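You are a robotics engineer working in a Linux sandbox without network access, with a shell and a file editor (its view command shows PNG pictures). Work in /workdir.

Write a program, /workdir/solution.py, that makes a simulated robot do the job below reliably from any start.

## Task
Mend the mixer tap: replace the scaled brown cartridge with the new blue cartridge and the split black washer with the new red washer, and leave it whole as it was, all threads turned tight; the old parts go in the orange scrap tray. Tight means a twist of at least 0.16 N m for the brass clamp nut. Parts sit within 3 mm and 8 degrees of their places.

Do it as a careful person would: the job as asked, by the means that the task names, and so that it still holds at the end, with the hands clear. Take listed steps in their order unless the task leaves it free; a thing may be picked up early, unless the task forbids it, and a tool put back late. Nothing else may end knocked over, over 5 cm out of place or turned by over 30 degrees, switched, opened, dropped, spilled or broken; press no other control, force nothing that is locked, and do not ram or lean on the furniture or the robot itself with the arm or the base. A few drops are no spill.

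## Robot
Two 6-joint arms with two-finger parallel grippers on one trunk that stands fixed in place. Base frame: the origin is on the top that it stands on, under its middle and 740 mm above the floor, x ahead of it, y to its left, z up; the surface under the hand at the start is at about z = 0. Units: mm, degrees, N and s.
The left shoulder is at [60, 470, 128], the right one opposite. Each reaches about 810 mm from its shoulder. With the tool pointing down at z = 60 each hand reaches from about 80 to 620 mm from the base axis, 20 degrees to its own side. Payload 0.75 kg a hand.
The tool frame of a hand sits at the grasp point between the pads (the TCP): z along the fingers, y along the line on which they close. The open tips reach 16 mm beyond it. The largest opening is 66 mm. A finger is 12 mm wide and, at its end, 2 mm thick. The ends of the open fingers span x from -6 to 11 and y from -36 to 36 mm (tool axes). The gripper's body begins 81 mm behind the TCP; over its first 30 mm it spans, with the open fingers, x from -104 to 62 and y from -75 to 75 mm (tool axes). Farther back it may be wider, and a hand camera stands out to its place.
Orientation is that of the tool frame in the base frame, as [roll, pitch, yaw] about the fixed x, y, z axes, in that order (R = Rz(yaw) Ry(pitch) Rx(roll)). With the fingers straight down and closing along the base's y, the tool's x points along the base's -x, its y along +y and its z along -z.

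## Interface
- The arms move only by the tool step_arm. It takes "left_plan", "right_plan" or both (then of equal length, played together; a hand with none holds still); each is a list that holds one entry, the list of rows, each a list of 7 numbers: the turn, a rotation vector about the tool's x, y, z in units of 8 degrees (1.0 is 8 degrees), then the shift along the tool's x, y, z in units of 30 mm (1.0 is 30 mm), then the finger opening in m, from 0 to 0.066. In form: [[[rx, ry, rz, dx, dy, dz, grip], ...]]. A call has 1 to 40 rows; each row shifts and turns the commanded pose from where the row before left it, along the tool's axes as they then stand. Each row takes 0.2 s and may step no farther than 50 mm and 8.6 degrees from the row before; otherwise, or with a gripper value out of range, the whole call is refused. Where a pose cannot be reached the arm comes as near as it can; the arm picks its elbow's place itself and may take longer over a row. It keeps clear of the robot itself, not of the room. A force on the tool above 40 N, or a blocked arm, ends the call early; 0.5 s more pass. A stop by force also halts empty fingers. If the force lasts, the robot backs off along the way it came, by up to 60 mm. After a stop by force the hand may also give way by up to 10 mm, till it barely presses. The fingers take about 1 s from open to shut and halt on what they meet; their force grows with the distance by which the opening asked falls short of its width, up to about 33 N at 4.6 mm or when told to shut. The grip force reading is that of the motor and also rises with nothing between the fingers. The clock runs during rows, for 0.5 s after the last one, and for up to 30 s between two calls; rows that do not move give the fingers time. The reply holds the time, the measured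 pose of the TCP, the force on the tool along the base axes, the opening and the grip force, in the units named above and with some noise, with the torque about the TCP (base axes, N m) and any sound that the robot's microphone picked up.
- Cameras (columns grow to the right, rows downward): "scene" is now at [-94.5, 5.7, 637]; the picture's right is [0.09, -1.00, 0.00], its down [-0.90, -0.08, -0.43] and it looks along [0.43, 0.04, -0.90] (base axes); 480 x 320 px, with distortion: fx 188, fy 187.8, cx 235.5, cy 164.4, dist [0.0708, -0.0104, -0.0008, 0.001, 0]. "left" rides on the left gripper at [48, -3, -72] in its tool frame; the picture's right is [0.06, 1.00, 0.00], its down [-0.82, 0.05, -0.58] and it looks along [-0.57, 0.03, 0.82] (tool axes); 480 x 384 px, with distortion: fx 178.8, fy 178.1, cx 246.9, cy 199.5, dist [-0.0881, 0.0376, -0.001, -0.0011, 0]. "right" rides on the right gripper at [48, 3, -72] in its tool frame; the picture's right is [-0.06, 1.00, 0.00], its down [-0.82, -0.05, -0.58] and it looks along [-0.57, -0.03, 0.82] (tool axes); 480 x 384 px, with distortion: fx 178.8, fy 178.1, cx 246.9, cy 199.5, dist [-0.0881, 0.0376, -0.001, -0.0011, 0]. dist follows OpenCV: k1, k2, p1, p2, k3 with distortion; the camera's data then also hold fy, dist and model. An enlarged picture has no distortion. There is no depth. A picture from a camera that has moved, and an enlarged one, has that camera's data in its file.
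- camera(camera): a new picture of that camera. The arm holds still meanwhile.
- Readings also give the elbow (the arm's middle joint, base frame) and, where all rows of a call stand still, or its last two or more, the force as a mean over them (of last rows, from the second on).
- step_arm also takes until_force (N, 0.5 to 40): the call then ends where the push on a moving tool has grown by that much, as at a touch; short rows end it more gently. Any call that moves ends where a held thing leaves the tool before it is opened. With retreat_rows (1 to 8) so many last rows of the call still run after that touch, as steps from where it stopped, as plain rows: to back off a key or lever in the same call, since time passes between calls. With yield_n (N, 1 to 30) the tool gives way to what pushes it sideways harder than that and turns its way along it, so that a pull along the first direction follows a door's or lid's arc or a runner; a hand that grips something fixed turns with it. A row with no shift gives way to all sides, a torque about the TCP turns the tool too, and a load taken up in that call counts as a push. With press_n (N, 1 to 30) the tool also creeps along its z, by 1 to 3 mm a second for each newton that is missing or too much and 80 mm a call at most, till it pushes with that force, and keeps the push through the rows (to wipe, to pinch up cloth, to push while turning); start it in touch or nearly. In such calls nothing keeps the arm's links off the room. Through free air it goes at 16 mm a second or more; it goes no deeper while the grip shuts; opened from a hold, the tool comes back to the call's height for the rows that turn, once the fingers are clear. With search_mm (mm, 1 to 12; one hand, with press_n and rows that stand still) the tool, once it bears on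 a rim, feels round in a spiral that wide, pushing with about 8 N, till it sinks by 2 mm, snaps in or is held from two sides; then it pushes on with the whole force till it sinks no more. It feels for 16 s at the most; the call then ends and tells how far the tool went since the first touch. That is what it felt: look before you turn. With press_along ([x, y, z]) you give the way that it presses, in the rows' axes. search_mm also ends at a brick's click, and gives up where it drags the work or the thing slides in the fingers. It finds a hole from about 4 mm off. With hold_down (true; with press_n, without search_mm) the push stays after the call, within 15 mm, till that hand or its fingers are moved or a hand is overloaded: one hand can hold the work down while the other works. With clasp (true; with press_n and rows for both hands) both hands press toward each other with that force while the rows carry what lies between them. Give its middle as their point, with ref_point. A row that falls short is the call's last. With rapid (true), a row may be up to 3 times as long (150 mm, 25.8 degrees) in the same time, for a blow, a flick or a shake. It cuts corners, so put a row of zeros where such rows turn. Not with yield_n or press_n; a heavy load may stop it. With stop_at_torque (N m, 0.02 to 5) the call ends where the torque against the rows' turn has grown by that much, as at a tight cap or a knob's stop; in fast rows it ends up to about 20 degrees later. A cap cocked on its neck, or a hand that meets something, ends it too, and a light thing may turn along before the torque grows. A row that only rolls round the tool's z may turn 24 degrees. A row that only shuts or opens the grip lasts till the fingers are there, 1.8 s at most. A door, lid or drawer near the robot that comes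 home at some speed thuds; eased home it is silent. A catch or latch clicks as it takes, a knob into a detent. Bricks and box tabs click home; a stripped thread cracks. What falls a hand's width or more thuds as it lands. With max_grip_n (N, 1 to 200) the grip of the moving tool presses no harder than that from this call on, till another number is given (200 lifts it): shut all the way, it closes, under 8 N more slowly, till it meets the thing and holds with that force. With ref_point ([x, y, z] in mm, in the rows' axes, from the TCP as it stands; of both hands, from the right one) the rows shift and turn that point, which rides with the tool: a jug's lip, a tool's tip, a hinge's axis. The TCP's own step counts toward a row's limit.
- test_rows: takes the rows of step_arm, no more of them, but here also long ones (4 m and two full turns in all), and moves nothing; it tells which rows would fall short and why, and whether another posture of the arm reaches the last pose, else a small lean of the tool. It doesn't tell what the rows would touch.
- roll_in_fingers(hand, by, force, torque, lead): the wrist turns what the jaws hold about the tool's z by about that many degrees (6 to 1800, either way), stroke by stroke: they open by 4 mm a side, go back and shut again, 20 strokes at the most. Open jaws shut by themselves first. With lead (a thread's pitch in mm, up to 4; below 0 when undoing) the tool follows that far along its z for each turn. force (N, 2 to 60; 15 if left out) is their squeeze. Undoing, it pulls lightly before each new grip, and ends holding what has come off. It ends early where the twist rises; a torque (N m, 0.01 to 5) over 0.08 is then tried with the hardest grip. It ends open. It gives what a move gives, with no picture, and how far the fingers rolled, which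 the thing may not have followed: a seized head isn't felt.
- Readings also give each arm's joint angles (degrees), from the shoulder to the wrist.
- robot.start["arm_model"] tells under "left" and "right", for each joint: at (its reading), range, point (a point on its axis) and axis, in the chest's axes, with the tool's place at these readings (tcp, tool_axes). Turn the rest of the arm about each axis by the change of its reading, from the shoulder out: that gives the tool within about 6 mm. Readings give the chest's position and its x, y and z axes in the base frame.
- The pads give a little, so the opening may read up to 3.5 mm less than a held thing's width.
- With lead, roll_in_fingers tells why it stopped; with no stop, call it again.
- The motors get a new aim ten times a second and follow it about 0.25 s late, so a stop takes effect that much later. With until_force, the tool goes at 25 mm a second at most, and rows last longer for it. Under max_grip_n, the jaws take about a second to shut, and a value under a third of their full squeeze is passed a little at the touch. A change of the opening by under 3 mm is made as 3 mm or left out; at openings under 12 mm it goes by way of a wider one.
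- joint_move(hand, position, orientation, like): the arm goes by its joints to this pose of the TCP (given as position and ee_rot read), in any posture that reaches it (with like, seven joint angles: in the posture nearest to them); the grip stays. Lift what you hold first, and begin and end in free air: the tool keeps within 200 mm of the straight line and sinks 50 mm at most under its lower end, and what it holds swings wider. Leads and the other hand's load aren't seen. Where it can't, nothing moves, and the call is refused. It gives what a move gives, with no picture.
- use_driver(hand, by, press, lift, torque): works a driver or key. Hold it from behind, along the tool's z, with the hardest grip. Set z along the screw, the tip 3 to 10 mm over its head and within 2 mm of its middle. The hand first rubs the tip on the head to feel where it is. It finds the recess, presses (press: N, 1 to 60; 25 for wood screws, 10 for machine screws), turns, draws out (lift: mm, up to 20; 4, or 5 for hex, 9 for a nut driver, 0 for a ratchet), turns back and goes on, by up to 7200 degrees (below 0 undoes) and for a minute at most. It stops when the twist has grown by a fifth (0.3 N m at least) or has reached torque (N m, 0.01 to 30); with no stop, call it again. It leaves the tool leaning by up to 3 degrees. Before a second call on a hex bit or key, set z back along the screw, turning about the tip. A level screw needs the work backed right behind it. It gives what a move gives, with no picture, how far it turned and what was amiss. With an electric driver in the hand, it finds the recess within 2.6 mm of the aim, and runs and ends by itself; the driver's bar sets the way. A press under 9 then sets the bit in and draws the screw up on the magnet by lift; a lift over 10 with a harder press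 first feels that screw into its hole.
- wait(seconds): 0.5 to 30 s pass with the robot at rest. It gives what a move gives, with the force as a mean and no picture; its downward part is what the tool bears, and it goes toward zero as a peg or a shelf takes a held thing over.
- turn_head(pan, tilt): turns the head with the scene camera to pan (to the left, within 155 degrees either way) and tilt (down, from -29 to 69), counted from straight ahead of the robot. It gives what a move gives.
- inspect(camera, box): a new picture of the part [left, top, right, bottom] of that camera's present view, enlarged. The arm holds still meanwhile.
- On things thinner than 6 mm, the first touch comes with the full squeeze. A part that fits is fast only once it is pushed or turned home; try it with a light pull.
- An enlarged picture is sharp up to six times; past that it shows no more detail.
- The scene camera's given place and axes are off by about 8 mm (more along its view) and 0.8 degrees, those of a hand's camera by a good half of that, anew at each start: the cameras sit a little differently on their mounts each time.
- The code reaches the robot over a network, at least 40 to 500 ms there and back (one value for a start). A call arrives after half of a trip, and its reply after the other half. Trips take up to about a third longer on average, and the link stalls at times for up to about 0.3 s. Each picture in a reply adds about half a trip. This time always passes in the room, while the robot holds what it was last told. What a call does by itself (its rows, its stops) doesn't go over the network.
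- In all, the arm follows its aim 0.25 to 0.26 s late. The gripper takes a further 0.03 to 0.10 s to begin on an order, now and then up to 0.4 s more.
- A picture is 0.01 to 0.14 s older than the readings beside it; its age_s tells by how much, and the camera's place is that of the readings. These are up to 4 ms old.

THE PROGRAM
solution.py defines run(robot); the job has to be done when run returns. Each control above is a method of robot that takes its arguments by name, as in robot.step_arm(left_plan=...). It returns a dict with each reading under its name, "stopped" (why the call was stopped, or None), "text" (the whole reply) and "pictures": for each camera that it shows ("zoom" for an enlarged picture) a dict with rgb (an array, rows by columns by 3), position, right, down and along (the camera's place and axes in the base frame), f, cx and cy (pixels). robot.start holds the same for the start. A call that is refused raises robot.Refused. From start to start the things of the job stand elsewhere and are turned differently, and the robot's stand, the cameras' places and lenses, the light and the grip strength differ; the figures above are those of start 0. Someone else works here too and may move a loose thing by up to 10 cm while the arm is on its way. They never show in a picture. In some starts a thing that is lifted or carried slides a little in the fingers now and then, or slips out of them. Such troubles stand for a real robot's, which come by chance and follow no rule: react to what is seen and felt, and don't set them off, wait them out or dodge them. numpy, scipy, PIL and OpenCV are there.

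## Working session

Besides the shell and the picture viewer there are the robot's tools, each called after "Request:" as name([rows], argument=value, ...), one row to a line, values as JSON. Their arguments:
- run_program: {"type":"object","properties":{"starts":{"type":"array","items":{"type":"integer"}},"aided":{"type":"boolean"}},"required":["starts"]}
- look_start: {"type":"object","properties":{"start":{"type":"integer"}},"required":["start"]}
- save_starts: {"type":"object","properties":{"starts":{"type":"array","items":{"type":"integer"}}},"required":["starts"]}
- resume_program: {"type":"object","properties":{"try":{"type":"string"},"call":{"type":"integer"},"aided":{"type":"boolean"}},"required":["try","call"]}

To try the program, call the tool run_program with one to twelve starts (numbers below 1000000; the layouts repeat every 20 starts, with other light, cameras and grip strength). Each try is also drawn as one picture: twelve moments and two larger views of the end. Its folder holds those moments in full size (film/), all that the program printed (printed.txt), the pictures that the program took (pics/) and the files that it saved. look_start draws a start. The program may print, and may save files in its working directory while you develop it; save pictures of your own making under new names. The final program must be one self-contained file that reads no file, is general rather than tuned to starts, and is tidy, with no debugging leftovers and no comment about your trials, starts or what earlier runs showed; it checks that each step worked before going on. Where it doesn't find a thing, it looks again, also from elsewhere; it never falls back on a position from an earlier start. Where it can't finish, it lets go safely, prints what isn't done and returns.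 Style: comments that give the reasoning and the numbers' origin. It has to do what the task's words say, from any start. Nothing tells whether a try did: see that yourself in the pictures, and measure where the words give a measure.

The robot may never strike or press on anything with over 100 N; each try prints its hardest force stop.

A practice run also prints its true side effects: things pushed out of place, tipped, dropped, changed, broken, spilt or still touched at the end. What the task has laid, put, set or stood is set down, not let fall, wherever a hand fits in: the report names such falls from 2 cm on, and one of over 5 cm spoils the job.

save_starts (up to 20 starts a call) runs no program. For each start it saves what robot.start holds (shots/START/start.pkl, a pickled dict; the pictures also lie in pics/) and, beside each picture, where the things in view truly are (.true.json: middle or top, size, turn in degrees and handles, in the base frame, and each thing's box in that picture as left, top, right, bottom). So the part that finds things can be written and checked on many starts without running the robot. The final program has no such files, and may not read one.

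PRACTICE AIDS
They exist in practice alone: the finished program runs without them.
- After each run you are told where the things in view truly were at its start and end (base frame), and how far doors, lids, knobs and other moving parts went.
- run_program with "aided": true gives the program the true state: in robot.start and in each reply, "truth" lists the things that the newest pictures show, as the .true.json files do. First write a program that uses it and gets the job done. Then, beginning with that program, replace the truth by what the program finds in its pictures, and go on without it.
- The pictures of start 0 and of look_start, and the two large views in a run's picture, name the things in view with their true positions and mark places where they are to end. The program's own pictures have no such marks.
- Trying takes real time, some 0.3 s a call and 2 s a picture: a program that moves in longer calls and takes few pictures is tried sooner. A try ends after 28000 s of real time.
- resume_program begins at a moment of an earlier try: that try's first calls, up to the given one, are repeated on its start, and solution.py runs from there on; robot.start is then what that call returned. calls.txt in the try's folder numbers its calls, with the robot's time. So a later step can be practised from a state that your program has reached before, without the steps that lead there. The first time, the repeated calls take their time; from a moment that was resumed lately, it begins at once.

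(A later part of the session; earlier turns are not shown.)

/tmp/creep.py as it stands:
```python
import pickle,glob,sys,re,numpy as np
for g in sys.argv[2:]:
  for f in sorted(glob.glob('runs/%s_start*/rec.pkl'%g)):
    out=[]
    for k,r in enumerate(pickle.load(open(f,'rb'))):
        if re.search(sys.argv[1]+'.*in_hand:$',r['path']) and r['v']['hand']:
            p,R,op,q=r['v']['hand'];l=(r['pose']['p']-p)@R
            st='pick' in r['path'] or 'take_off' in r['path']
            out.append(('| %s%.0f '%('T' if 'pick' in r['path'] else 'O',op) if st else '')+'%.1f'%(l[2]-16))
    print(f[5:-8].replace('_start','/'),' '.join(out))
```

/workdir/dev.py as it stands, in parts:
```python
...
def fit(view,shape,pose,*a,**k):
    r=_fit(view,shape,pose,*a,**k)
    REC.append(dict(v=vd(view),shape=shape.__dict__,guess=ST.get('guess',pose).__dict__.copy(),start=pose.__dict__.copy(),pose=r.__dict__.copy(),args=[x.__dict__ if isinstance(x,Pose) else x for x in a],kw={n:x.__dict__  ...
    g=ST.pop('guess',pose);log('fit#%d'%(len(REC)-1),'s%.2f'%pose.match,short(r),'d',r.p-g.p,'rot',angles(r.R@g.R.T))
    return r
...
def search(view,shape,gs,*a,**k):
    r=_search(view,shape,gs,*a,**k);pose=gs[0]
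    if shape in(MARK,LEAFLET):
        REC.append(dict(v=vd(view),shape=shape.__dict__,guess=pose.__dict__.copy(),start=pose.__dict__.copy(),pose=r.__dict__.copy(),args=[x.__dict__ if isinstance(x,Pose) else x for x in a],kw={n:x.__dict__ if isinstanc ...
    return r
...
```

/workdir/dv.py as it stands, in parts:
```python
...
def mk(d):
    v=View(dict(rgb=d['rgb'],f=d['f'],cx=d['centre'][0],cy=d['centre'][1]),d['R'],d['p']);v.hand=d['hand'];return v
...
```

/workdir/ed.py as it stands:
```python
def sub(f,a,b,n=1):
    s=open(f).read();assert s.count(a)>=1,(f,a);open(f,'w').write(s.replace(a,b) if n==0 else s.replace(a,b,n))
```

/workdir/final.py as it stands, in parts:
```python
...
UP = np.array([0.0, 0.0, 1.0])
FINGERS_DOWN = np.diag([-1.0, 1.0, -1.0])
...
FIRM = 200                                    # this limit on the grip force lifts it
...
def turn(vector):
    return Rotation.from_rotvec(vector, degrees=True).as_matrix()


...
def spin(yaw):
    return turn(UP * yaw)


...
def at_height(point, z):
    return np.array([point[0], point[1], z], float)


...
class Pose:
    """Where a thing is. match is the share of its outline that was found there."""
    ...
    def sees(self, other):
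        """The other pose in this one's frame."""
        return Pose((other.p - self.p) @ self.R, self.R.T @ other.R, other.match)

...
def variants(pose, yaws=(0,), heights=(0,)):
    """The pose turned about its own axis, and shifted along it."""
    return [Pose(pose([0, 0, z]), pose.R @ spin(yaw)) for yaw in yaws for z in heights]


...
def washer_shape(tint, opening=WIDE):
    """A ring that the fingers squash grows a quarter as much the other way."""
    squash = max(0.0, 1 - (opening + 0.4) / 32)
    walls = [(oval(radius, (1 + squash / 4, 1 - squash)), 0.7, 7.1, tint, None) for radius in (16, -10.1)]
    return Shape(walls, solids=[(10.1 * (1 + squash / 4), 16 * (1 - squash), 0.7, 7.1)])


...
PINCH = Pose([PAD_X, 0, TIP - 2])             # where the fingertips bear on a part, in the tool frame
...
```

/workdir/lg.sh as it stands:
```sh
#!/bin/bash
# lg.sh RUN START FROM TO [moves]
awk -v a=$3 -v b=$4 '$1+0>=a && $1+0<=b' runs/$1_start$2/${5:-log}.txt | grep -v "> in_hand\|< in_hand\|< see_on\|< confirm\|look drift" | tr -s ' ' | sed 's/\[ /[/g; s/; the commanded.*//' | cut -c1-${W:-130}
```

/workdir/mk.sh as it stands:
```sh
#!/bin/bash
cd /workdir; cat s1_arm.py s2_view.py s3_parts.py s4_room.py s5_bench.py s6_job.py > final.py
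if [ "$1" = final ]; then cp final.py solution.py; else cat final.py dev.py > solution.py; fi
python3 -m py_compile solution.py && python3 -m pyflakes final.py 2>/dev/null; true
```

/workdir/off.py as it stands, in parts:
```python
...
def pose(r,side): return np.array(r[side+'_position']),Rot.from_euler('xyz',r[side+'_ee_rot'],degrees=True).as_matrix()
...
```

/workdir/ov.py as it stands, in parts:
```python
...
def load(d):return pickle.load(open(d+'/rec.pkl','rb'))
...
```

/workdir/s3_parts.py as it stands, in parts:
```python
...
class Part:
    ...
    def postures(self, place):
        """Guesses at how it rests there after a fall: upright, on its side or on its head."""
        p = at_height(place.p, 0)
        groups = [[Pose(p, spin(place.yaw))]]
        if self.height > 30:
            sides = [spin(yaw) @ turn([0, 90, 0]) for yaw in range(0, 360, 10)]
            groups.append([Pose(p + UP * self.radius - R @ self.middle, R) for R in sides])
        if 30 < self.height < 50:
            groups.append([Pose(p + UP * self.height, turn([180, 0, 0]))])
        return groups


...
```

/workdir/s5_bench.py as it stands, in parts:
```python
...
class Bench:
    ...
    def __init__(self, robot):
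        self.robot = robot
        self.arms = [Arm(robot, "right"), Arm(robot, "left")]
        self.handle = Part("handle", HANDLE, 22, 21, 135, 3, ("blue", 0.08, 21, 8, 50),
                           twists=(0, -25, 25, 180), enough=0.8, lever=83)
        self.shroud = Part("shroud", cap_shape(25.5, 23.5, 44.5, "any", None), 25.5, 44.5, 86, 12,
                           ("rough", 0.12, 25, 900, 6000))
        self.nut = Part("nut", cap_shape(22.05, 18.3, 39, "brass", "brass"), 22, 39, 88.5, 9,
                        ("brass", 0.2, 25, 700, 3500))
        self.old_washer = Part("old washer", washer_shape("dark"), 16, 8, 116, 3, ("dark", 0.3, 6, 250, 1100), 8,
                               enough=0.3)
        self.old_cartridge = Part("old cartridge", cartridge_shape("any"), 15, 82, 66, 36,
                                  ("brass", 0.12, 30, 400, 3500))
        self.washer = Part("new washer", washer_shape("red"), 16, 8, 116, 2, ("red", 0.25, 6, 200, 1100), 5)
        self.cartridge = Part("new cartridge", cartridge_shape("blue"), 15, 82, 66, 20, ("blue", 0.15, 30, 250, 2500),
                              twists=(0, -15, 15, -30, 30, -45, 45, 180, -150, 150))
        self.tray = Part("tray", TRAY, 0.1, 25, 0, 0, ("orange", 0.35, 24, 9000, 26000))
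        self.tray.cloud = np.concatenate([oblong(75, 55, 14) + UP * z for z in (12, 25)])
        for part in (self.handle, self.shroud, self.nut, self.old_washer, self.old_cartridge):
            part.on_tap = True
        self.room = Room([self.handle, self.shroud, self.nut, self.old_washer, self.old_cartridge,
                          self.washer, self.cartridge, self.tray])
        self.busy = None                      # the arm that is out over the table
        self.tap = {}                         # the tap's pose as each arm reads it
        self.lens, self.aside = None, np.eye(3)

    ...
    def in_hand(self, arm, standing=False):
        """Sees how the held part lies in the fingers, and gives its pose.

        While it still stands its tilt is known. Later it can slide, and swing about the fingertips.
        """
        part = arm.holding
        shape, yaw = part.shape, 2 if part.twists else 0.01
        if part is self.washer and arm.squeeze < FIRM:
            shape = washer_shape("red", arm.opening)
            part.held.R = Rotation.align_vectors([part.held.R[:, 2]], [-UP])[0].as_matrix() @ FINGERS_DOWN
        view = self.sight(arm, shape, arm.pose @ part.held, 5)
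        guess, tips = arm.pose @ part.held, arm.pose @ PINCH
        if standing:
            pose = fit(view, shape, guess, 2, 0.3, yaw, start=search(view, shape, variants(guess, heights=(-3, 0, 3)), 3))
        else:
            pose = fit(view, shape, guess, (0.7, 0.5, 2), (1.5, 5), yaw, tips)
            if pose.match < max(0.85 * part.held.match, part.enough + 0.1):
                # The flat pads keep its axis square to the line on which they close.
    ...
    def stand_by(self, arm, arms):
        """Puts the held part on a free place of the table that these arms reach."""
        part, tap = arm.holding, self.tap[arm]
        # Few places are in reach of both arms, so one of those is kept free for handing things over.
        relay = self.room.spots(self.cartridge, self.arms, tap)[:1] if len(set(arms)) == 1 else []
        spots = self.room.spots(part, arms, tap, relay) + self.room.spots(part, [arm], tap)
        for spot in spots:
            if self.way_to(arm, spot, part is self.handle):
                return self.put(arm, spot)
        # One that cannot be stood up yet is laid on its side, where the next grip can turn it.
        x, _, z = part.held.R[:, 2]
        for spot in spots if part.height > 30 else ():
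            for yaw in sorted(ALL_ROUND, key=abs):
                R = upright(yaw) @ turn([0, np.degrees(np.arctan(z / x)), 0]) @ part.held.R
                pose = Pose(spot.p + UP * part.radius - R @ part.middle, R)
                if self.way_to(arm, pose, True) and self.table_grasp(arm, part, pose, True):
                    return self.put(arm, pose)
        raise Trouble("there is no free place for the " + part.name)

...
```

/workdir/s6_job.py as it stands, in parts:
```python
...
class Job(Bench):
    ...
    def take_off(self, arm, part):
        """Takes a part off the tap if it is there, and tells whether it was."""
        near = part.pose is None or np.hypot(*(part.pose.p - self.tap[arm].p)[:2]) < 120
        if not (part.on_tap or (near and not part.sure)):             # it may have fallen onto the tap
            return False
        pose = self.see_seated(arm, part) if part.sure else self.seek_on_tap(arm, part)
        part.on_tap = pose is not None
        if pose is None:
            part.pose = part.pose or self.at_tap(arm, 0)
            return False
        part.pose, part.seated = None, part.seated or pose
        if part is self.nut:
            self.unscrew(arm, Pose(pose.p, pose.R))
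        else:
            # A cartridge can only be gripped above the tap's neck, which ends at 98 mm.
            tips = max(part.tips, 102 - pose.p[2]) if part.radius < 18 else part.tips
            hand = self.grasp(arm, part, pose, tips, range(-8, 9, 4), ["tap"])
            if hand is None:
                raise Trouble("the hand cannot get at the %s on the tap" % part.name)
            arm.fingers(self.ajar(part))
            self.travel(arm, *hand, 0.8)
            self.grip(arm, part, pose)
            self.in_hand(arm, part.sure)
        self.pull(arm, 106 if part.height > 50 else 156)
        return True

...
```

View /tmp/m.png

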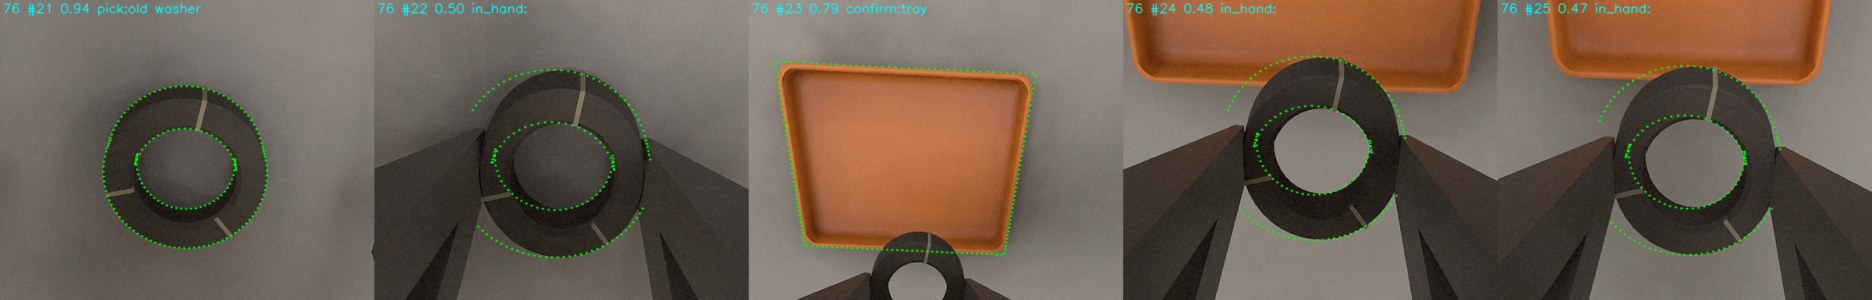

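```bash
cd /workdir && for a in "037 9 161" "040 33 168" "037 13 555" "031 13 236" "030 4 411"; do set -- $a; echo "== $a"; ./lg.sh $1 $2 $(($3-3)) $(($3+1)) moves | cut -c1-75; ./lg.sh $1 $2 $3 $3 | grep STOP; done; cat runs/042_start76/printed.txt; ls runs/042_start76 runs/042_start76/film
```

```text
== 037 9 161
158 r to [333.0 -51.5 177.6] d [0.4 1.4 6.0] err [-1.7 1.2 1.3] rot [0.2 -0
160 r to [331.1 -50.3 205.0] d [0.0 0.0 25.9] err [-1.0 -2.2 0.6] rot [0.0 
 161 242 STOP stopped in row 6 (right hand): the held thing left the tool
== 040 33 168
165 r to [284.7 -47.8 205.0] d [0.0 0.0 17.5] err [-0.5 -1.1 -2.2] rot [0.0
166 r to [162.9 80.1 205.0] d [-121.3 129.0 2.2] err [-4.0 0.4 0.3] rot [0.
 168 267 STOP stopped in row 6 (right hand): the held thing left the tool
== 037 13 555
553 r to [74.8 -198.7 49.1] d [0.0 0.0 30.0] err [0.2 -1.2 0.7] rot [0.0 0.
 555 723 STOP stopped in row 5 (right hand): the held thing left the tool
== 031 13 236
233 r to [283.3 -50.1 119.3] d [-1.3 -0.7 -10.1] err [-0.7 -0.1 0.9] rot [0
234 r fingers 0 drift [-0.6 0.5 -0.3]
237 r fingers 66.0 drift [0.1 0.0 0.1]
 236 326 STOP stopped in row 10 (right hand): the held thing left the tool
== 030 4 411
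408 l to [325.2 55.2 205.0] d [0.0 0.0 50.3] err [2.2 0.7 1.2] rot [0.0 0.0
409 l to [55.1 160.2 205.0] d [-272.3 104.3 -1.2] err [-1.9 -2.3 -1.4] rot 
412 l fingers 66.0 drift [0.2 0.4 0.3]
 411 493 STOP stopped in row 6 (left hand): the held thing left the tool
The tap is mended, and the old parts are in the tray.
runs/042_start76:
calls.txt
film
film.png
log.txt
moves.txt
pics
printed.txt
rec.pkl
solution.py

runs/042_start76/film:
00_0s.png
01_37s.png
02_70s.png
03_92s.png
04_132s.png
05_187s.png
06_262s.png
07_364s.png
08_504s.png
09_589s.png
10_689s.png
11_775s.png
```

```bash
cd /workdir && cat > /tmp/slide.py <<'E'
import pickle,glob,sys,re,numpy as np
for g in sys.argv[1:]:
  for f in sorted(glob.glob('runs/%s_start*/rec.pkl'%g)):
    out=[];last=None;R_=pickle.load(open(f,'rb'))
    for k,r in enumerate(R_):
        if r['path'].endswith('in_hand:') and r['v']['hand']:
            if k+1<len(R_) and R_[k+1]['path']==r['path'] and R_[k+1]['n']-r['n']==1 and R_[k+1]['pose']['match']>r['pose']['match']+0.05:continue
            p,R,op,q=r['v']['hand'];l=(r['pose']['p']-p)@R;ax=R.T@r['pose']['R'][:,2]
            part=r['path'].split('/')[0].split(':')[1]
            st='pick' in r['path'] or 'take_off' in r['path']
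            if last and not st and last[0]==part and part!='old washer':
                d=l-last[1];a=np.degrees(np.arccos(min(1,ax@last[2])))
                if abs(d[2])>2.2 or a>5:out.append('%s@%d dz%.1f a%.0f m%.2f'%(part,r['n'],d[2],a,r['pose']['match']))
            last=(part,l,ax)
    if out:print(f[5:-8].replace('_start','/'),'; '.join(out))
E
python3 /tmp/slide.py 036 037 042
```

```text
036/12 nut@347 dz-0.3 a5 m0.72
036/13 old cartridge@266 dz4.5 a1 m0.69; new cartridge@305 dz5.0 a0 m0.62; new washer@464 dz0.6 a8 m0.65; new washer@631 dz0.1 a5 m0.70
036/24 old cartridge@195 dz0.3 a6 m0.74
036/28 old cartridge@228 dz0.2 a5 m0.82
036/7 shroud@569 dz5.2 a0 m0.74
037/1 old cartridge@218 dz-0.2 a6 m0.86; shroud@479 dz2.8 a1 m0.87
037/13 shroud@78 dz4.7 a0 m0.84; shroud@527 dz6.5 a1 m0.76
037/15 new washer@368 dz-2.3 a1 m0.90
037/2 new cartridge@330 dz0.0 a6 m0.67
037/4 new washer@417 dz2.5 a3 m0.88
037/5 shroud@506 dz6.1 a0 m0.77
042/60 old cartridge@191 dz0.7 a5 m0.77
042/62 old cartridge@276 dz1.0 a7 m0.76; new cartridge@358 dz3.4 a1 m0.71
042/63 nut@134 dz10.6 a1 m0.78; old cartridge@254 dz9.0 a4 m0.79; shroud@543 dz4.0 a0 m0.81
042/69 nut@529 dz3.9 a3 m0.89
042/70 shroud@70 dz5.9 a0 m0.84
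042/76 nut@460 dz3.3 a1 m0.81
042/79 old cartridge@207 dz0.1 a5 m0.76
```

```bash
cd /workdir && python3 /tmp/creep.py 'fit_washer' 036 037 042 | cut -c1-100
```

```text
036/0 | T27 2.6 1.7 1.6 0.7 1.1 1.4
036/10 | T27 1.3 0.2 -0.1 -1.2 -0.0 0.7 0.7
036/11 | T28 2.5 1.8 1.7 0.4 1.2 1.6 1.3 1.5 1.3 1.8 1.7
036/12 | T28 1.6 0.8 0.6 -0.3 0.0 0.4
036/13 | T28 3.9 3.1 2.8 2.5 2.6 2.8 2.7 2.9 2.9 2.9 2.6 2.8 2.7 2.7 2.5 2.9 2.6 2.8 2.7 | O31 1.6 2
036/18 | T29 1.4 0.8 0.9 | T28 2.2 0.9 0.7 -0.7 0.8 1.4
036/19 | T27 2.0 1.0 0.7 -0.5 0.0 0.7
036/2 | T28 1.5 1.6 1.4 0.0 0.1 0.6
036/24 | T27 2.5 1.6 1.4 | T28 2.1 1.2 1.0 0.2 0.7 1.4
036/28 | T28 3.4 2.2 2.1 0.8 2.4 2.6 2.4 2.9 2.9
036/3 | T28 1.6 0.7 0.4 -0.4 0.6 1.1
036/7 | T28 2.2 1.2 1.6 0.8 1.9 2.4
037/1 | T28 1.6 0.4 1.3 0.7 2.7 3.5 3.6
037/13 | T30 4.1 3.5 3.2 2.8 3.0 3.6
037/14 | T28 1.8 0.9 0.6 -0.5 1.5 2.1 2.1
037/15 | T29 5.9 3.7 3.2 1.9 2.3 2.6 2.6
037/16 | T27 1.1 -0.1 -0.6 -1.8 -0.0 1.0 0.9
037/17 | T27 1.1 -0.4 -0.8 -1.3 0.6 1.1
037/2 | T28 4.7 4.1 4.0 2.8 3.2 3.7 3.7
037/4 | T27 2.7 1.9 1.8 | T27 2.7 0.7 0.6 -0.1 2.4 3.5 3.3
037/5 | T28 3.1 2.0 1.9 1.0 2.2 2.9
037/6 | T27 2.3 2.1 2.0 0.7 1.3 1.7
037/8 | T28 2.1 1.4 1.2 -0.0 1.2 1.6
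037/9 | T28 3.4 2.5 2.4 1.6 2.5 2.9
042/60 | T28 2.6 1.7 1.6 0.5 1.0 1.8
042/62 | T28 2.5 1.7 1.6 0.3 1.2 1.4
042/63 | T28 3.6 2.7 2.6 1.9 2.6 3.2
042/64 | T28 5.1 3.2 3.1 | T28 1.0 0.2 0.1 -0.9 0.0 0.6
042/66 | T28 3.0 2.4 2.3 1.4 1.7 2.1 2.1
042/67 | T28 0.7 0.0 -0.1 -0.4 0.0 0.5
042/69 | T27 3.8 2.6 2.4 1.6 3.3 3.3 3.1 3.3 3.1 3.6 3.1 3.4 3.1 3.6 3.7
042/70 | T26 2.8 1.7 1.4 0.9 1.8 2.3 2.2
042/71 | T28 3.0 1.9 1.8 0.9 2.1 2.6
042/74 | T28 2.4 1.8 1.6 0.6 1.3 1.6
042/76 | T28 2.9 2.4 2.2 1.3 1.8 2.2
042/79 | T27 3.3 2.2 2.0 1.5 1.6 1.9
```

```bash
cd /workdir && cat dv.py | head -30; cat > /tmp/ow.py <<'E'
import sys;sys.path.insert(0,'/workdir')
from dv import *
import re
for g in ('037','042'):
  for f in sorted(glob.glob('runs/%s_start*/rec.pkl'%g)):
    out=[];held=None
    for k,r in enumerate(pickle.load(open(f,'rb'))):
        if re.search('scrap:old washer.*in_hand:$',r['path']):
            v=mk(r['v']);p,R,op,q=r['v']['hand'];hand=Pose(p,R);shape=washer_shape('dark',op)
            st='pick' in r['path'] or 'take_off' in r['path']
            if st:held=hand.sees(Pose(r['guess']['p'],r['guess']['R']))
            held.R=Rotation.align_vectors([held.R[:,2]],[-UP])[0].as_matrix()@FINGERS_DOWN
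            gs=hand@held
            ps=fit(v,shape,gs,2,.3,.01,start=search(v,shape,variants(gs,heights=(-3,0,3)),3)) if st else fit(v,shape,gs,(.7,.5,2),(1.5,5),.01,hand@PINCH)
            held=hand.sees(ps);out.append('%s%.0f:%.1f(%.2f)'%('| ' if st else '',op,held.p[2]-16,ps.match))
    print(f[5:-8].replace('_start','/'),' '.join(out))
E
python3 /tmp/ow.py | cut -c1-150
```

```text
# offline helpers on top of the solution's sources
import glob,pickle,json,sys,os
exec(open('/workdir/s1_arm.py').read())
exec(open('/workdir/s2_view.py').read())
if os.path.exists('/workdir/s3_parts.py'):exec(open('/workdir/s3_parts.py').read())
np.set_printoptions(precision=2,suppress=True,linewidth=220,floatmode='fixed')
def mk(d):
    v=View(dict(rgb=d['rgb'],f=d['f'],cx=d['centre'][0],cy=d['centre'][1]),d['R'],d['p']);v.hand=d['hand'];return v
def scene(p): return View(p,camera_axes(p),np.array(p['position'],float))
def draw(v,shape=None,pose=None,gamma=.7,text='',k=1):
    im=np.uint8(np.clip((v.rgb/255)**gamma*255,0,255))
    if k!=1:im=cv2.resize(im,None,fx=k,fy=k,interpolation=cv2.INTER_CUBIC)
    im=np.ascontiguousarray(im)
    if shape is not None:
        for s,p in zip(*((shape,pose) if isinstance(shape,list) else ([shape],[pose]))):
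            _,px,n,t=visible_edges(v,s,p)
            for u,tt in zip(px,t):cv2.circle(im,tuple(np.round(((u+.5)*k-.5)*8).astype(int)),6,(255,255,0) if tt=='any' else (0,255,0),-1,cv2.LINE_AA,3)
    if text:cv2.putText(im,text,(3,16),0,.55,(0,255,255),1,cv2.LINE_AA)
    return im
def sheet(ims,cols,scale=1.,out='/tmp/m.png'):
    h=max(i.shape[0] for i in ims);w=max(i.shape[1] for i in ims);M=np.zeros((h*((len(ims)+cols-1)//cols),w*cols,3),np.uint8)
    for k,i in enumerate(ims):M[k//cols*h:k//cols*h+i.shape[0],k%cols*w:k%cols*w+i.shape[1]]=i
    cv2.imwrite(out,cv2.resize(M,None,fx=scale,fy=scale,interpolation=cv2.INTER_AREA)[...,::-1])Traceback (most recent call last):
  File "/tmp/ow.py", line 14, in <module>
    ps=fit(v,shape,gs,2,.3,.01,start=search(v,shape,variants(gs,heights=(-3,0,3)),3)) if st else fit(v,shape,gs,(.7,.5,2),(1.5,5),.01,hand@PINCH)
                                                                                                                                           ^^^^^
NameError: name 'PINCH' is not defined
```

```bash
cd /workdir && sed -i 's/^import re$/import re;PINCH=Pose([PAD_X,0,TIP-2])/' /tmp/ow.py && python3 /tmp/ow.py | cut -c1-150
```

```text
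037/1 | 31:0.9(0.60) 31:-0.5(0.85) 31:-0.7(0.86) | 27:5.5(0.95) 27:4.3(0.93) 27:4.2(0.92) 27:4.3(0.92)
037/13 | 31:1.9(0.59) 31:0.8(0.88) 31:0.7(0.88) | 26:2.8(0.62) 26:1.9(0.77) 26:1.7(0.78)
037/14 | 31:0.9(0.60) 31:-0.4(0.85) 31:-0.7(0.86) | 26:3.2(0.75) 26:1.5(0.81) 26:1.3(0.79)
037/15 | 31:1.9(0.58) 31:1.3(0.87) 31:1.3(0.89) | 27:4.3(0.90) 26:0.9(0.78) 26:0.6(0.77)
037/16 | 31:5.1(0.69) 31:3.2(0.92) 31:3.2(0.92) | 27:6.6(0.90) 26:3.3(0.82) 26:2.8(0.81) 26:2.6(0.80)
037/17 | 31:1.6(0.60) 31:0.5(0.85) 31:0.3(0.86)
037/2 | 31:-3.1(0.57) 31:-4.0(0.81) 31:-4.1(0.84) | 26:3.8(0.65) 26:0.8(0.76) 26:0.5(0.78) 26:0.4(0.76)
037/4 | 31:0.7(0.53) 31:-0.1(0.89) 31:-0.2(0.88)
037/5 | 31:-1.7(0.59) 31:-2.8(0.87) 31:-2.9(0.86)
037/6 | 31:2.0(0.58) 31:0.9(0.88) 31:0.9(0.88)
037/8 | 31:0.9(0.61) 31:-0.3(0.81) 31:-0.2(0.87) | 26:2.6(0.60) 26:0.9(0.72) 26:0.4(0.73)
037/9 | 31:2.5(0.59) 31:1.3(0.89) | 26:1.1(0.60) 26:0.5(0.78) 26:0.5(0.77)
042/60 | 31:0.6(0.64) 31:-0.6(0.88) 31:-0.7(0.85)
042/62 | 31:2.8(0.69) 31:1.9(0.88) 31:5.0(0.89) | 26:3.3(0.63) 26:5.1(0.85) 26:4.8(0.80)
042/63 | 31:5.0(0.59) 31:3.9(0.92) 31:3.8(0.94) | 27:3.2(0.85) 27:2.0(0.86) 27:1.7(0.78) 27:1.6(0.76)
042/64 | 31:1.5(0.63) 31:0.7(0.92) 31:0.7(0.92)
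042/66 | 31:-2.9(0.56) 31:-3.8(0.81) 31:-3.8(0.71)
042/67 | 31:2.5(0.67) 31:1.0(0.90) 31:0.9(0.86)
042/69 | 31:4.1(0.64) 31:2.9(0.93) 31:2.9(0.94) | 26:7.0(0.77) 26:5.5(0.83) 26:5.0(0.80) | 27:4.3(0.86) 27:2.4(0.87) 27:2.2(0.85) 27:2.2(0.85)
042/70 | 31:1.2(0.56) 31:-0.7(0.86) 31:-0.9(0.84)
042/71 | 31:1.3(0.59) 31:0.3(0.86) 31:0.3(0.88) | 26:1.4(0.63) 26:-2.1(0.72) 26:-2.6(0.72)
042/74 | 30:1.3(0.55) 30:0.1(0.82) 30:-0.2(0.78) | 26:3.1(0.62) 26:1.5(0.78) 26:1.2(0.76)
042/76 | 31:1.7(0.56) 31:0.8(0.90) 31:0.8(0.90) | 26:3.3(0.72) 26:4.9(0.89) 26:4.1(0.81) | 27:6.2(0.92) 27:5.0(0.94) 27:4.6(0.90)
042/79 | 31:2.4(0.58) 31:1.4(0.88) 31:1.3(0.89) | 26:3.7(0.61) 26:0.6(0.78) 26:0.3(0.77)
```

```bash
cd /workdir && cat /tmp/falls.py | head -20; for r in 033 034 035 038 039 040 041; do python3 /tmp/falls.py $r 2>/dev/null; done | tr -s ' ' | cut -c1-110 | sort -k2,3 | head -90
```

```text
import glob,re,sys
N={'handle':'mixer handle','shroud':'chrome shroud','nut':'brass clamp nut','old washer':'split black washer','new washer':'new red washer','old cartridge':'scaled brown cartridge','new cartridge':'new blue cartridge'}
for d in sorted(glob.glob('runs/%s_start*'%sys.argv[1])):
    L=open(d+'/log.txt').read().split('\n')
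    for i,l in enumerate(L):
        m=re.search(r'INJECT ([a-z ]+) \[(.*?)\]',l)
        if m:
            t=next((x for x in L[i:] if ' T '+N[m.group(1)] in x),'')
            print(d[14:],l.split()[0],m.group(1),' '.join(m.group(2).split()),'->',t.split()[0] if t else '',t[t.find('['):])
34 114 shroud 129.6 30.7 40.0 -> 125 [140.0, 23.0, 22.0] y -89.0 t 0 [0.0, 45.0]
32 130 nut 241.7 -8.9 203.7 -> 136 [230.0, -3.0, 115.0] y 174.0 t 9 [91.0, 139.0]
44 131 nut 403.5 367.0 49.7 -> 137 [428.0, 277.0, 19.0] y -170.0 t 180 [0.0, 39.0]
48 132 nut 249.3 -340.0 47.1 -> 137 [157.0, -374.0, 19.0] y 43.0 t 180 [0.0, 39.0]
24 138 nut 334.3 57.9 205.3 -> 144 [328.0, 57.0, 128.0] y 167.0 t 29 [97.0, 159.0]
38 138 nut 334.8 1.6 209.0 -> 144 [331.0, 3.0, 115.0] y 158.0 t 9 [92.0, 138.0]
37 140 nut 135.8 -137.2 209.7 -> 151 [228.0, -377.0, 23.0] y 33.0 t 90 [-6.0, 51.0]
24 152 nut 334.3 355.7 48.5 -> 157 [328.0, 333.0, 19.0] y 178.0 t 0 [0.0, 39.0]
45 159 old washer 330.9 -3.7 163.5 -> 166 [330.0, 1.0, 120.0] y -90.0 t 1 [116.0, 125.0]
47 160 old washer 178.2 -50.7 151.3 -> 166 [180.0, -49.0, 120.0] y -89.0 t 1 [116.0, 124.0]
54 160 old washer 237.7 72.9 44.2 -> 166 [236.0, 70.0, 4.0] y -89.0 t 0 [0.0, 8.0]
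27 1626 nut 351.3 -334.8 44.2 -> 1628 [349.0, -331.0, 20.0] y 135.0 t 0 [1.0, 40.0]
58 163 old washer 334.8 4.9 166.9 -> 169 [330.0, -1.0, 120.0] y -89.0 t 0 [116.0, 124.0]
20 170 old washer 163.3 274.4 205.9 -> 176 [155.0, 263.0, 8.0] y -74.0 t 0 [4.0, 12.0]
55 172 old washer 196.5 52.7 44.0 -> 178 [183.0, 22.0, 16.0] y -118.0 t 90 [-5.0, 38.0]
27 1725 shroud 184.6 -48.2 185.0 -> 1731 [188.0, -42.0, 141.0] y -87.0 t 27 [105.0, 177.0]
41 175 old washer 156.1 -46.7 197.6 -> 181 [202.0, -46.0, 4.0] y 108.0 t 180 [0.0, 8.0]
45 179 old washer 329.7 -1.7 205.4 -> 185 [328.0, 1.0, 131.0] y -91.0 t 20 [121.0, 140.0]
29 184 old washer 160.8 -54.8 200.8 -> 191 [114.0, -70.0, 4.0] y -108.0 t 180 [0.0, 8.0]
57 184 old washer 353.6 218.3 203.8 -> 190 [341.0, 190.0, 8.0] y -63.0 t 0 [4.0, 12.0]
52 188 old washer 232.8 1.3 152.6 -> 194 [230.0, 0.0, 120.0] y -90.0 t 1 [116.0, 124.0]
21 189 old washer 190.3 50.0 204.7 -> 197 [162.0, -38.0, 4.0] y 63.0 t 180 [0.0, 8.0]
31 190 old washer 368.2 198.1 207.7 -> 215 [301.0, 159.0, 4.0] y 37.0 t 180 [0.0, 8.0]
24 193 nut 354.7 137.4 199.5 -> 199 [328.0, 52.0, 115.0] y 147.0 t 10 [91.0, 139.0]
20 194 old cartridge 177.1 163.5 205.8 -> 199 [239.0, 178.0, 16.0] y -48.0 t 90 [-4.0, 35.0]
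35 198 nut 293.4 -136.4 203.8 -> 203 [334.0, -55.0, 128.0] y -161.0 t 26 [98.0, 159.0]
27 200 old cartridge 178.6 -55.9 205.7 -> 208 [179.0, -58.0, 133.0] y -94.0 t 14 [89.0, 176.0]
44 200 old cartridge 334.6 55.5 134.7 -> 223 [174.0, 214.0, 201.0] y -93.0 t 10 [157.0, 245.0]
47 214 old cartridge 179.7 -52.5 176.5 -> 220 [159.0, -52.0, 127.0] y -92.0 t 36 [82.0, 171.0]
29 219 old washer 123.7 -66.9 135.6 -> 225 [116.0, -69.0, 4.0] y -111.0 t 180 [0.0, 8.0]
25 220 old cartridge 189.1 100.6 77.2 -> 230 [365.0, 178.0, 15.0] y 115.0 t 90 [-2.0, 32.0]
31 222 old washer 393.9 230.1 201.4 -> 228 [391.0, 217.0, 8.0] y -158.0 t 180 [4.0, 12.0]
33 224 old cartridge 285.3 -48.1 143.3 -> 232 [278.0, -50.0, 114.0] y -90.0 t 1 [72.0, 155.0]
30 245 new cartridge 146.9 -45.4 56.7 -> 247 [143.0, -44.0, 42.0] y -92.0 t 0 [1.0, 83.0]
28 248 old cartridge 204.6 0.9 65.9 -> 254 [204.0, 4.0, 41.0] y -86.0 t 0 [0.0, 82.0]
38 251 old cartridge 212.4 193.2 201.6 -> 257 [200.0, 276.0, 30.0] y -60.0 t 73 [-1.0, 61.0]
37 262 old cartridge 324.4 167.7 92.1 -> 268 [316.0, 162.0, 45.0] y -89.0 t 0 [4.0, 86.0]
25 265 old cartridge 359.0 170.6 42.9 -> 271 [365.0, 178.0, 14.0] y 115.0 t 90 [-8.0, 36.0]
29 279 old cartridge 329.6 -54.0 149.4 -> 285 [327.0, -51.0, 116.0] y -89.0 t 3 [74.0, 158.0]
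34 281 old cartridge 169.6 139.5 205.2 -> 289 [153.0, 0.0, 16.0] y 144.0 t 90 [-4.0, 37.0]
33 284 old cartridge 325.6 210.8 133.7 -> 290 [292.0, 246.0, 45.0] y -43.0 t 0 [4.0, 86.0]
56 290 new cartridge 332.8 -96.2 199.1 -> 296 [257.0, -336.0, 15.0] y -16.0 t 90 [-1.0, 31.0]
25 291 old cartridge 358.4 172.8 48.3 -> 297 [364.0, 180.0, 14.0] y 115.0 t 90 [-8.0, 36.0]
25 299 new washer 371.6 -111.4 130.6 -> 305 [372.0, -113.0, 4.0] y -153.0 t 0 [0.0, 8.0]
21 305 new cartridge 163.1 -124.1 207.0 -> 311 [18.0, -229.0, 15.0] y -8.0 t 98 [-7.0, 37.0]
28 319 new cartridge 426.3 -177.0 196.0 -> 325 [327.0, -233.0, 14.0] y -35.0 t 90 [-8.0, 36.0]
28 324 new cartridge 331.1 -101.9 163.9 -> 331 [497.0, -115.0, 14.0] y -117.0 t 90 [-8.0, 36.0]
31 324 new cartridge 339.5 -105.0 199.6 -> 330 [432.0, -116.0, 15.0] y 6.0 t 90 [-5.0, 34.0]
37 324 new cartridge 150.2 -66.9 205.6 -> 330 [250.0, -135.0, 25.0] y -110.0 t 76 [-6.0, 57.0]
58 332 new washer 174.2 -81.0 34.0 -> 339 [167.0, -85.0, 4.0] y -30.0 t 0 [0.0, 8.0]
22 365 new washer 222.5 -214.6 46.5 -> 371 [223.0, -214.0, 4.0] y 61.0 t 0 [0.0, 8.0]
25 378 nut 332.6 5.5 201.9 -> 385 [370.0, -102.0, 23.0] y 35.0 t 90 [-8.0, 53.0]
28 394 new cartridge 459.4 -71.9 33.1 -> 408 [468.0, -41.0, 14.0] y 165.0 t 90 [-8.0, 36.0]
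54 399 nut 231.2 -93.2 202.3 -> 
27 429 new cartridge 182.7 -51.4 147.6 -> 443 [180.0, -50.0, 108.0] y -93.0 t 2 [66.0, 149.0]
20 43 handle 234.9 -4.1 164.2 -> 46 [202.0, 2.0, 167.0] y -90.0 t 1 [156.0, 179.0]
21 433 nut 437.8 -348.1 203.7 -> 462 [440.0, -458.0, 19.0] y 151.0 t 180 [0.0, 39.0]
41 44 handle 325.9 -98.3 198.9 -> 50 [298.0, -101.0, 146.0] y -90.0 t 14 [123.0, 169.0]
21 466 nut 331.3 -95.6 199.2 -> 
24 476 shroud 323.5 107.5 206.2 -> 486 [174.0, 258.0, 31.0] y 101.0 t 10 [2.0, 59.0]
28 49 handle 330.7 -102.9 203.0 -> 56 [299.0, -100.0, 146.0] y -90.0 t 8 [127.0, 165.0]
56 492 new cartridge 300.5 33.1 58.7 -> 499 [441.0, 102.0, 14.0] y -109.0 t 90 [-8.0, 36.0]
23 51 handle 191.5 -251.1 38.7 -> 57 [204.0, -369.0, 11.0] y 161.0 t 180 [0.0, 21.0]
36 510 shroud 330.3 -92.0 183.0 -> 517 [330.0, -100.0, 110.0] y -77.0 t 0 [87.0, 132.0]
55 606 nut 370.7 -379.4 60.1 -> 611 [366.0, -383.0, 19.0] y 171.0 t 0 [0.0, 39.0]
22 632 handle 283.8 -47.7 178.9 -> 638 [3.0, -187.0, 11.0] y 47.0 t 180 [0.0, 21.0]
36 75 shroud 124.1 -102.7 50.4 -> 81 [173.0, -149.0, 22.0] y -90.0 t 0 [0.0, 45.0]
24 76 shroud 302.7 249.2 204.8 -> 81 [304.0, 202.0, 22.0] y -90.0 t 0 [0.0, 45.0]
34 76 shroud 134.0 31.9 54.8 -> 81 [140.0, 29.0, 23.0] y -86.0 t 1 [0.0, 46.0]
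35 76 shroud 325.6 -45.5 172.8 -> 82 [330.0, -50.0, 110.0] y -97.0 t 0 [87.0, 132.0]
53 76 shroud 294.7 -130.2 201.5 -> 81 [280.0, -50.0, 110.0] y -90.0 t 0 [87.0, 132.0]
48 78 shroud 372.9 -290.1 213.2 -> 83 [369.0, -314.0, 22.0] y -92.0 t 0 [0.0, 45.0]
30 80 shroud 347.9 -272.8 48.6 -> 98 [351.0, -270.0, 22.0] y -90.0 t 0 [0.0, 45.0]
52 80 shroud 240.3 -3.1 204.0 -> 86 [240.0, 10.0, 140.0] y -83.0 t 32 [102.0, 178.0]
22 81 shroud 303.5 -291.0 133.0 -> 86 [299.0, -188.0, 22.0] y 91.0 t 180 [0.0, 45.0]
57 82 shroud 381.4 -190.3 58.7 -> 88 [378.0, -178.0, 22.0] y -64.0 t 0 [0.0, 45.0]
28 84 shroud 331.1 -103.0 123.6 -> 87 [332.0, -99.0, 191.0] y -90.0 t 3 [167.0, 214.0]
35 97 shroud 275.8 -181.8 207.2 -> 103 [443.0, -391.0, 26.0] y 85.0 t 90 [-6.0, 59.0]
```

```bash
cd /workdir && python3 - <<'E'
from ed import sub
B,J,P='s5_bench.py','s6_job.py','s3_parts.py'
sub(B,"""washer_shape("dark"), 16, 8, 116, 3, ("dark", 0.3, 6, 250, 1100), 8,
                               enough=0.3)""","""washer_shape("dark"), 16, 8, 116, 2, ("dark", 0.3, 6, 200, 1100), 8)""")
sub(B,"""        if part is self.washer and arm.squeeze < FIRM:
            shape = washer_shape("red", arm.opening)
""","""        if arm.squeeze < FIRM:                # a washer, squashed along the tool's y
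            shape = washer_shape(part.cue[0], arm.opening)
""")
sub(B,"for spot in spots if part.height > 30 else ():","for spot in spots if part is not self.handle else ():")
sub(P,"""        p = at_height(place.p, 0)
        groups = [[Pose(p, spin(place.yaw))]]
        if self.height > 30:
            sides = [spin(yaw) @ turn([0, 90, 0]) for yaw in range(0, 360, 10)]
            groups.append([Pose(p + UP * self.radius - R @ self.middle, R) for R in sides])
""","""        p = at_height(place.p, 0)
        sides = [spin(yaw) @ turn([0, 90, 0]) for yaw in range(0, 360, 10)]
        groups = [[Pose(p, spin(place.yaw))], [Pose(p + UP * self.radius - R @ self.middle, R) for R in sides]]
""")
sub(J,"""            # A cartridge can only be gripped above the tap's neck, which ends at 98 mm.
            tips = max(part.tips, 102 - pose.p[2]) if part.radius < 18 else part.tips
""","""            # A washer overhangs the cartridge, so it can be gripped over its whole height; a
            # cartridge only above the tap's neck, which ends at 98 mm.
            tips = 0 if part.height < 10 else max(part.tips, 102 - pose.p[2]) if part.height > 50 else part.tips
""")
E
grep -n "tips" s6_job.py | head; sed -i "s/^INJ=dict(p=[0-9.]*,most=[0-9],only=([^)]*)/INJ=dict(p=0.12,most=2,only=('old washer','new washer')/" dev.py; grep "^INJ" dev.py; ./mk.sh
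```

```text
12:        """Brings the open hand over the tap, with the fingertips 8 mm above the height top."""
71:            tips = 0 if part.height < 10 else max(part.tips, 102 - pose.p[2]) if part.height > 50 else part.tips
72:            hand = self.grasp(arm, part, pose, tips, range(-8, 9, 4), ["tap"])
104:        R = arm.in_reach(nut([0, 0, self.nut.tips + TIP]), upright(arm.yaw))
105:        arm.settle(nut([0, 0, self.nut.tips]) - R @ [pad, 0, TIP], R, 1.0)
127:        front = nut([0, 0, self.nut.tips + TIP]), upright(self.tap[arm].yaw + 180)
135:            arm.settle(nut([0, 0, self.nut.tips + TIP]), front[1], 2)
213:        """Fits the shroud or the handle. If it slides in the grip, the bare fingertips press on its top."""
INJ=dict(p=0.12,most=2,only=('old washer','new washer'),rng=None,done=0)
```

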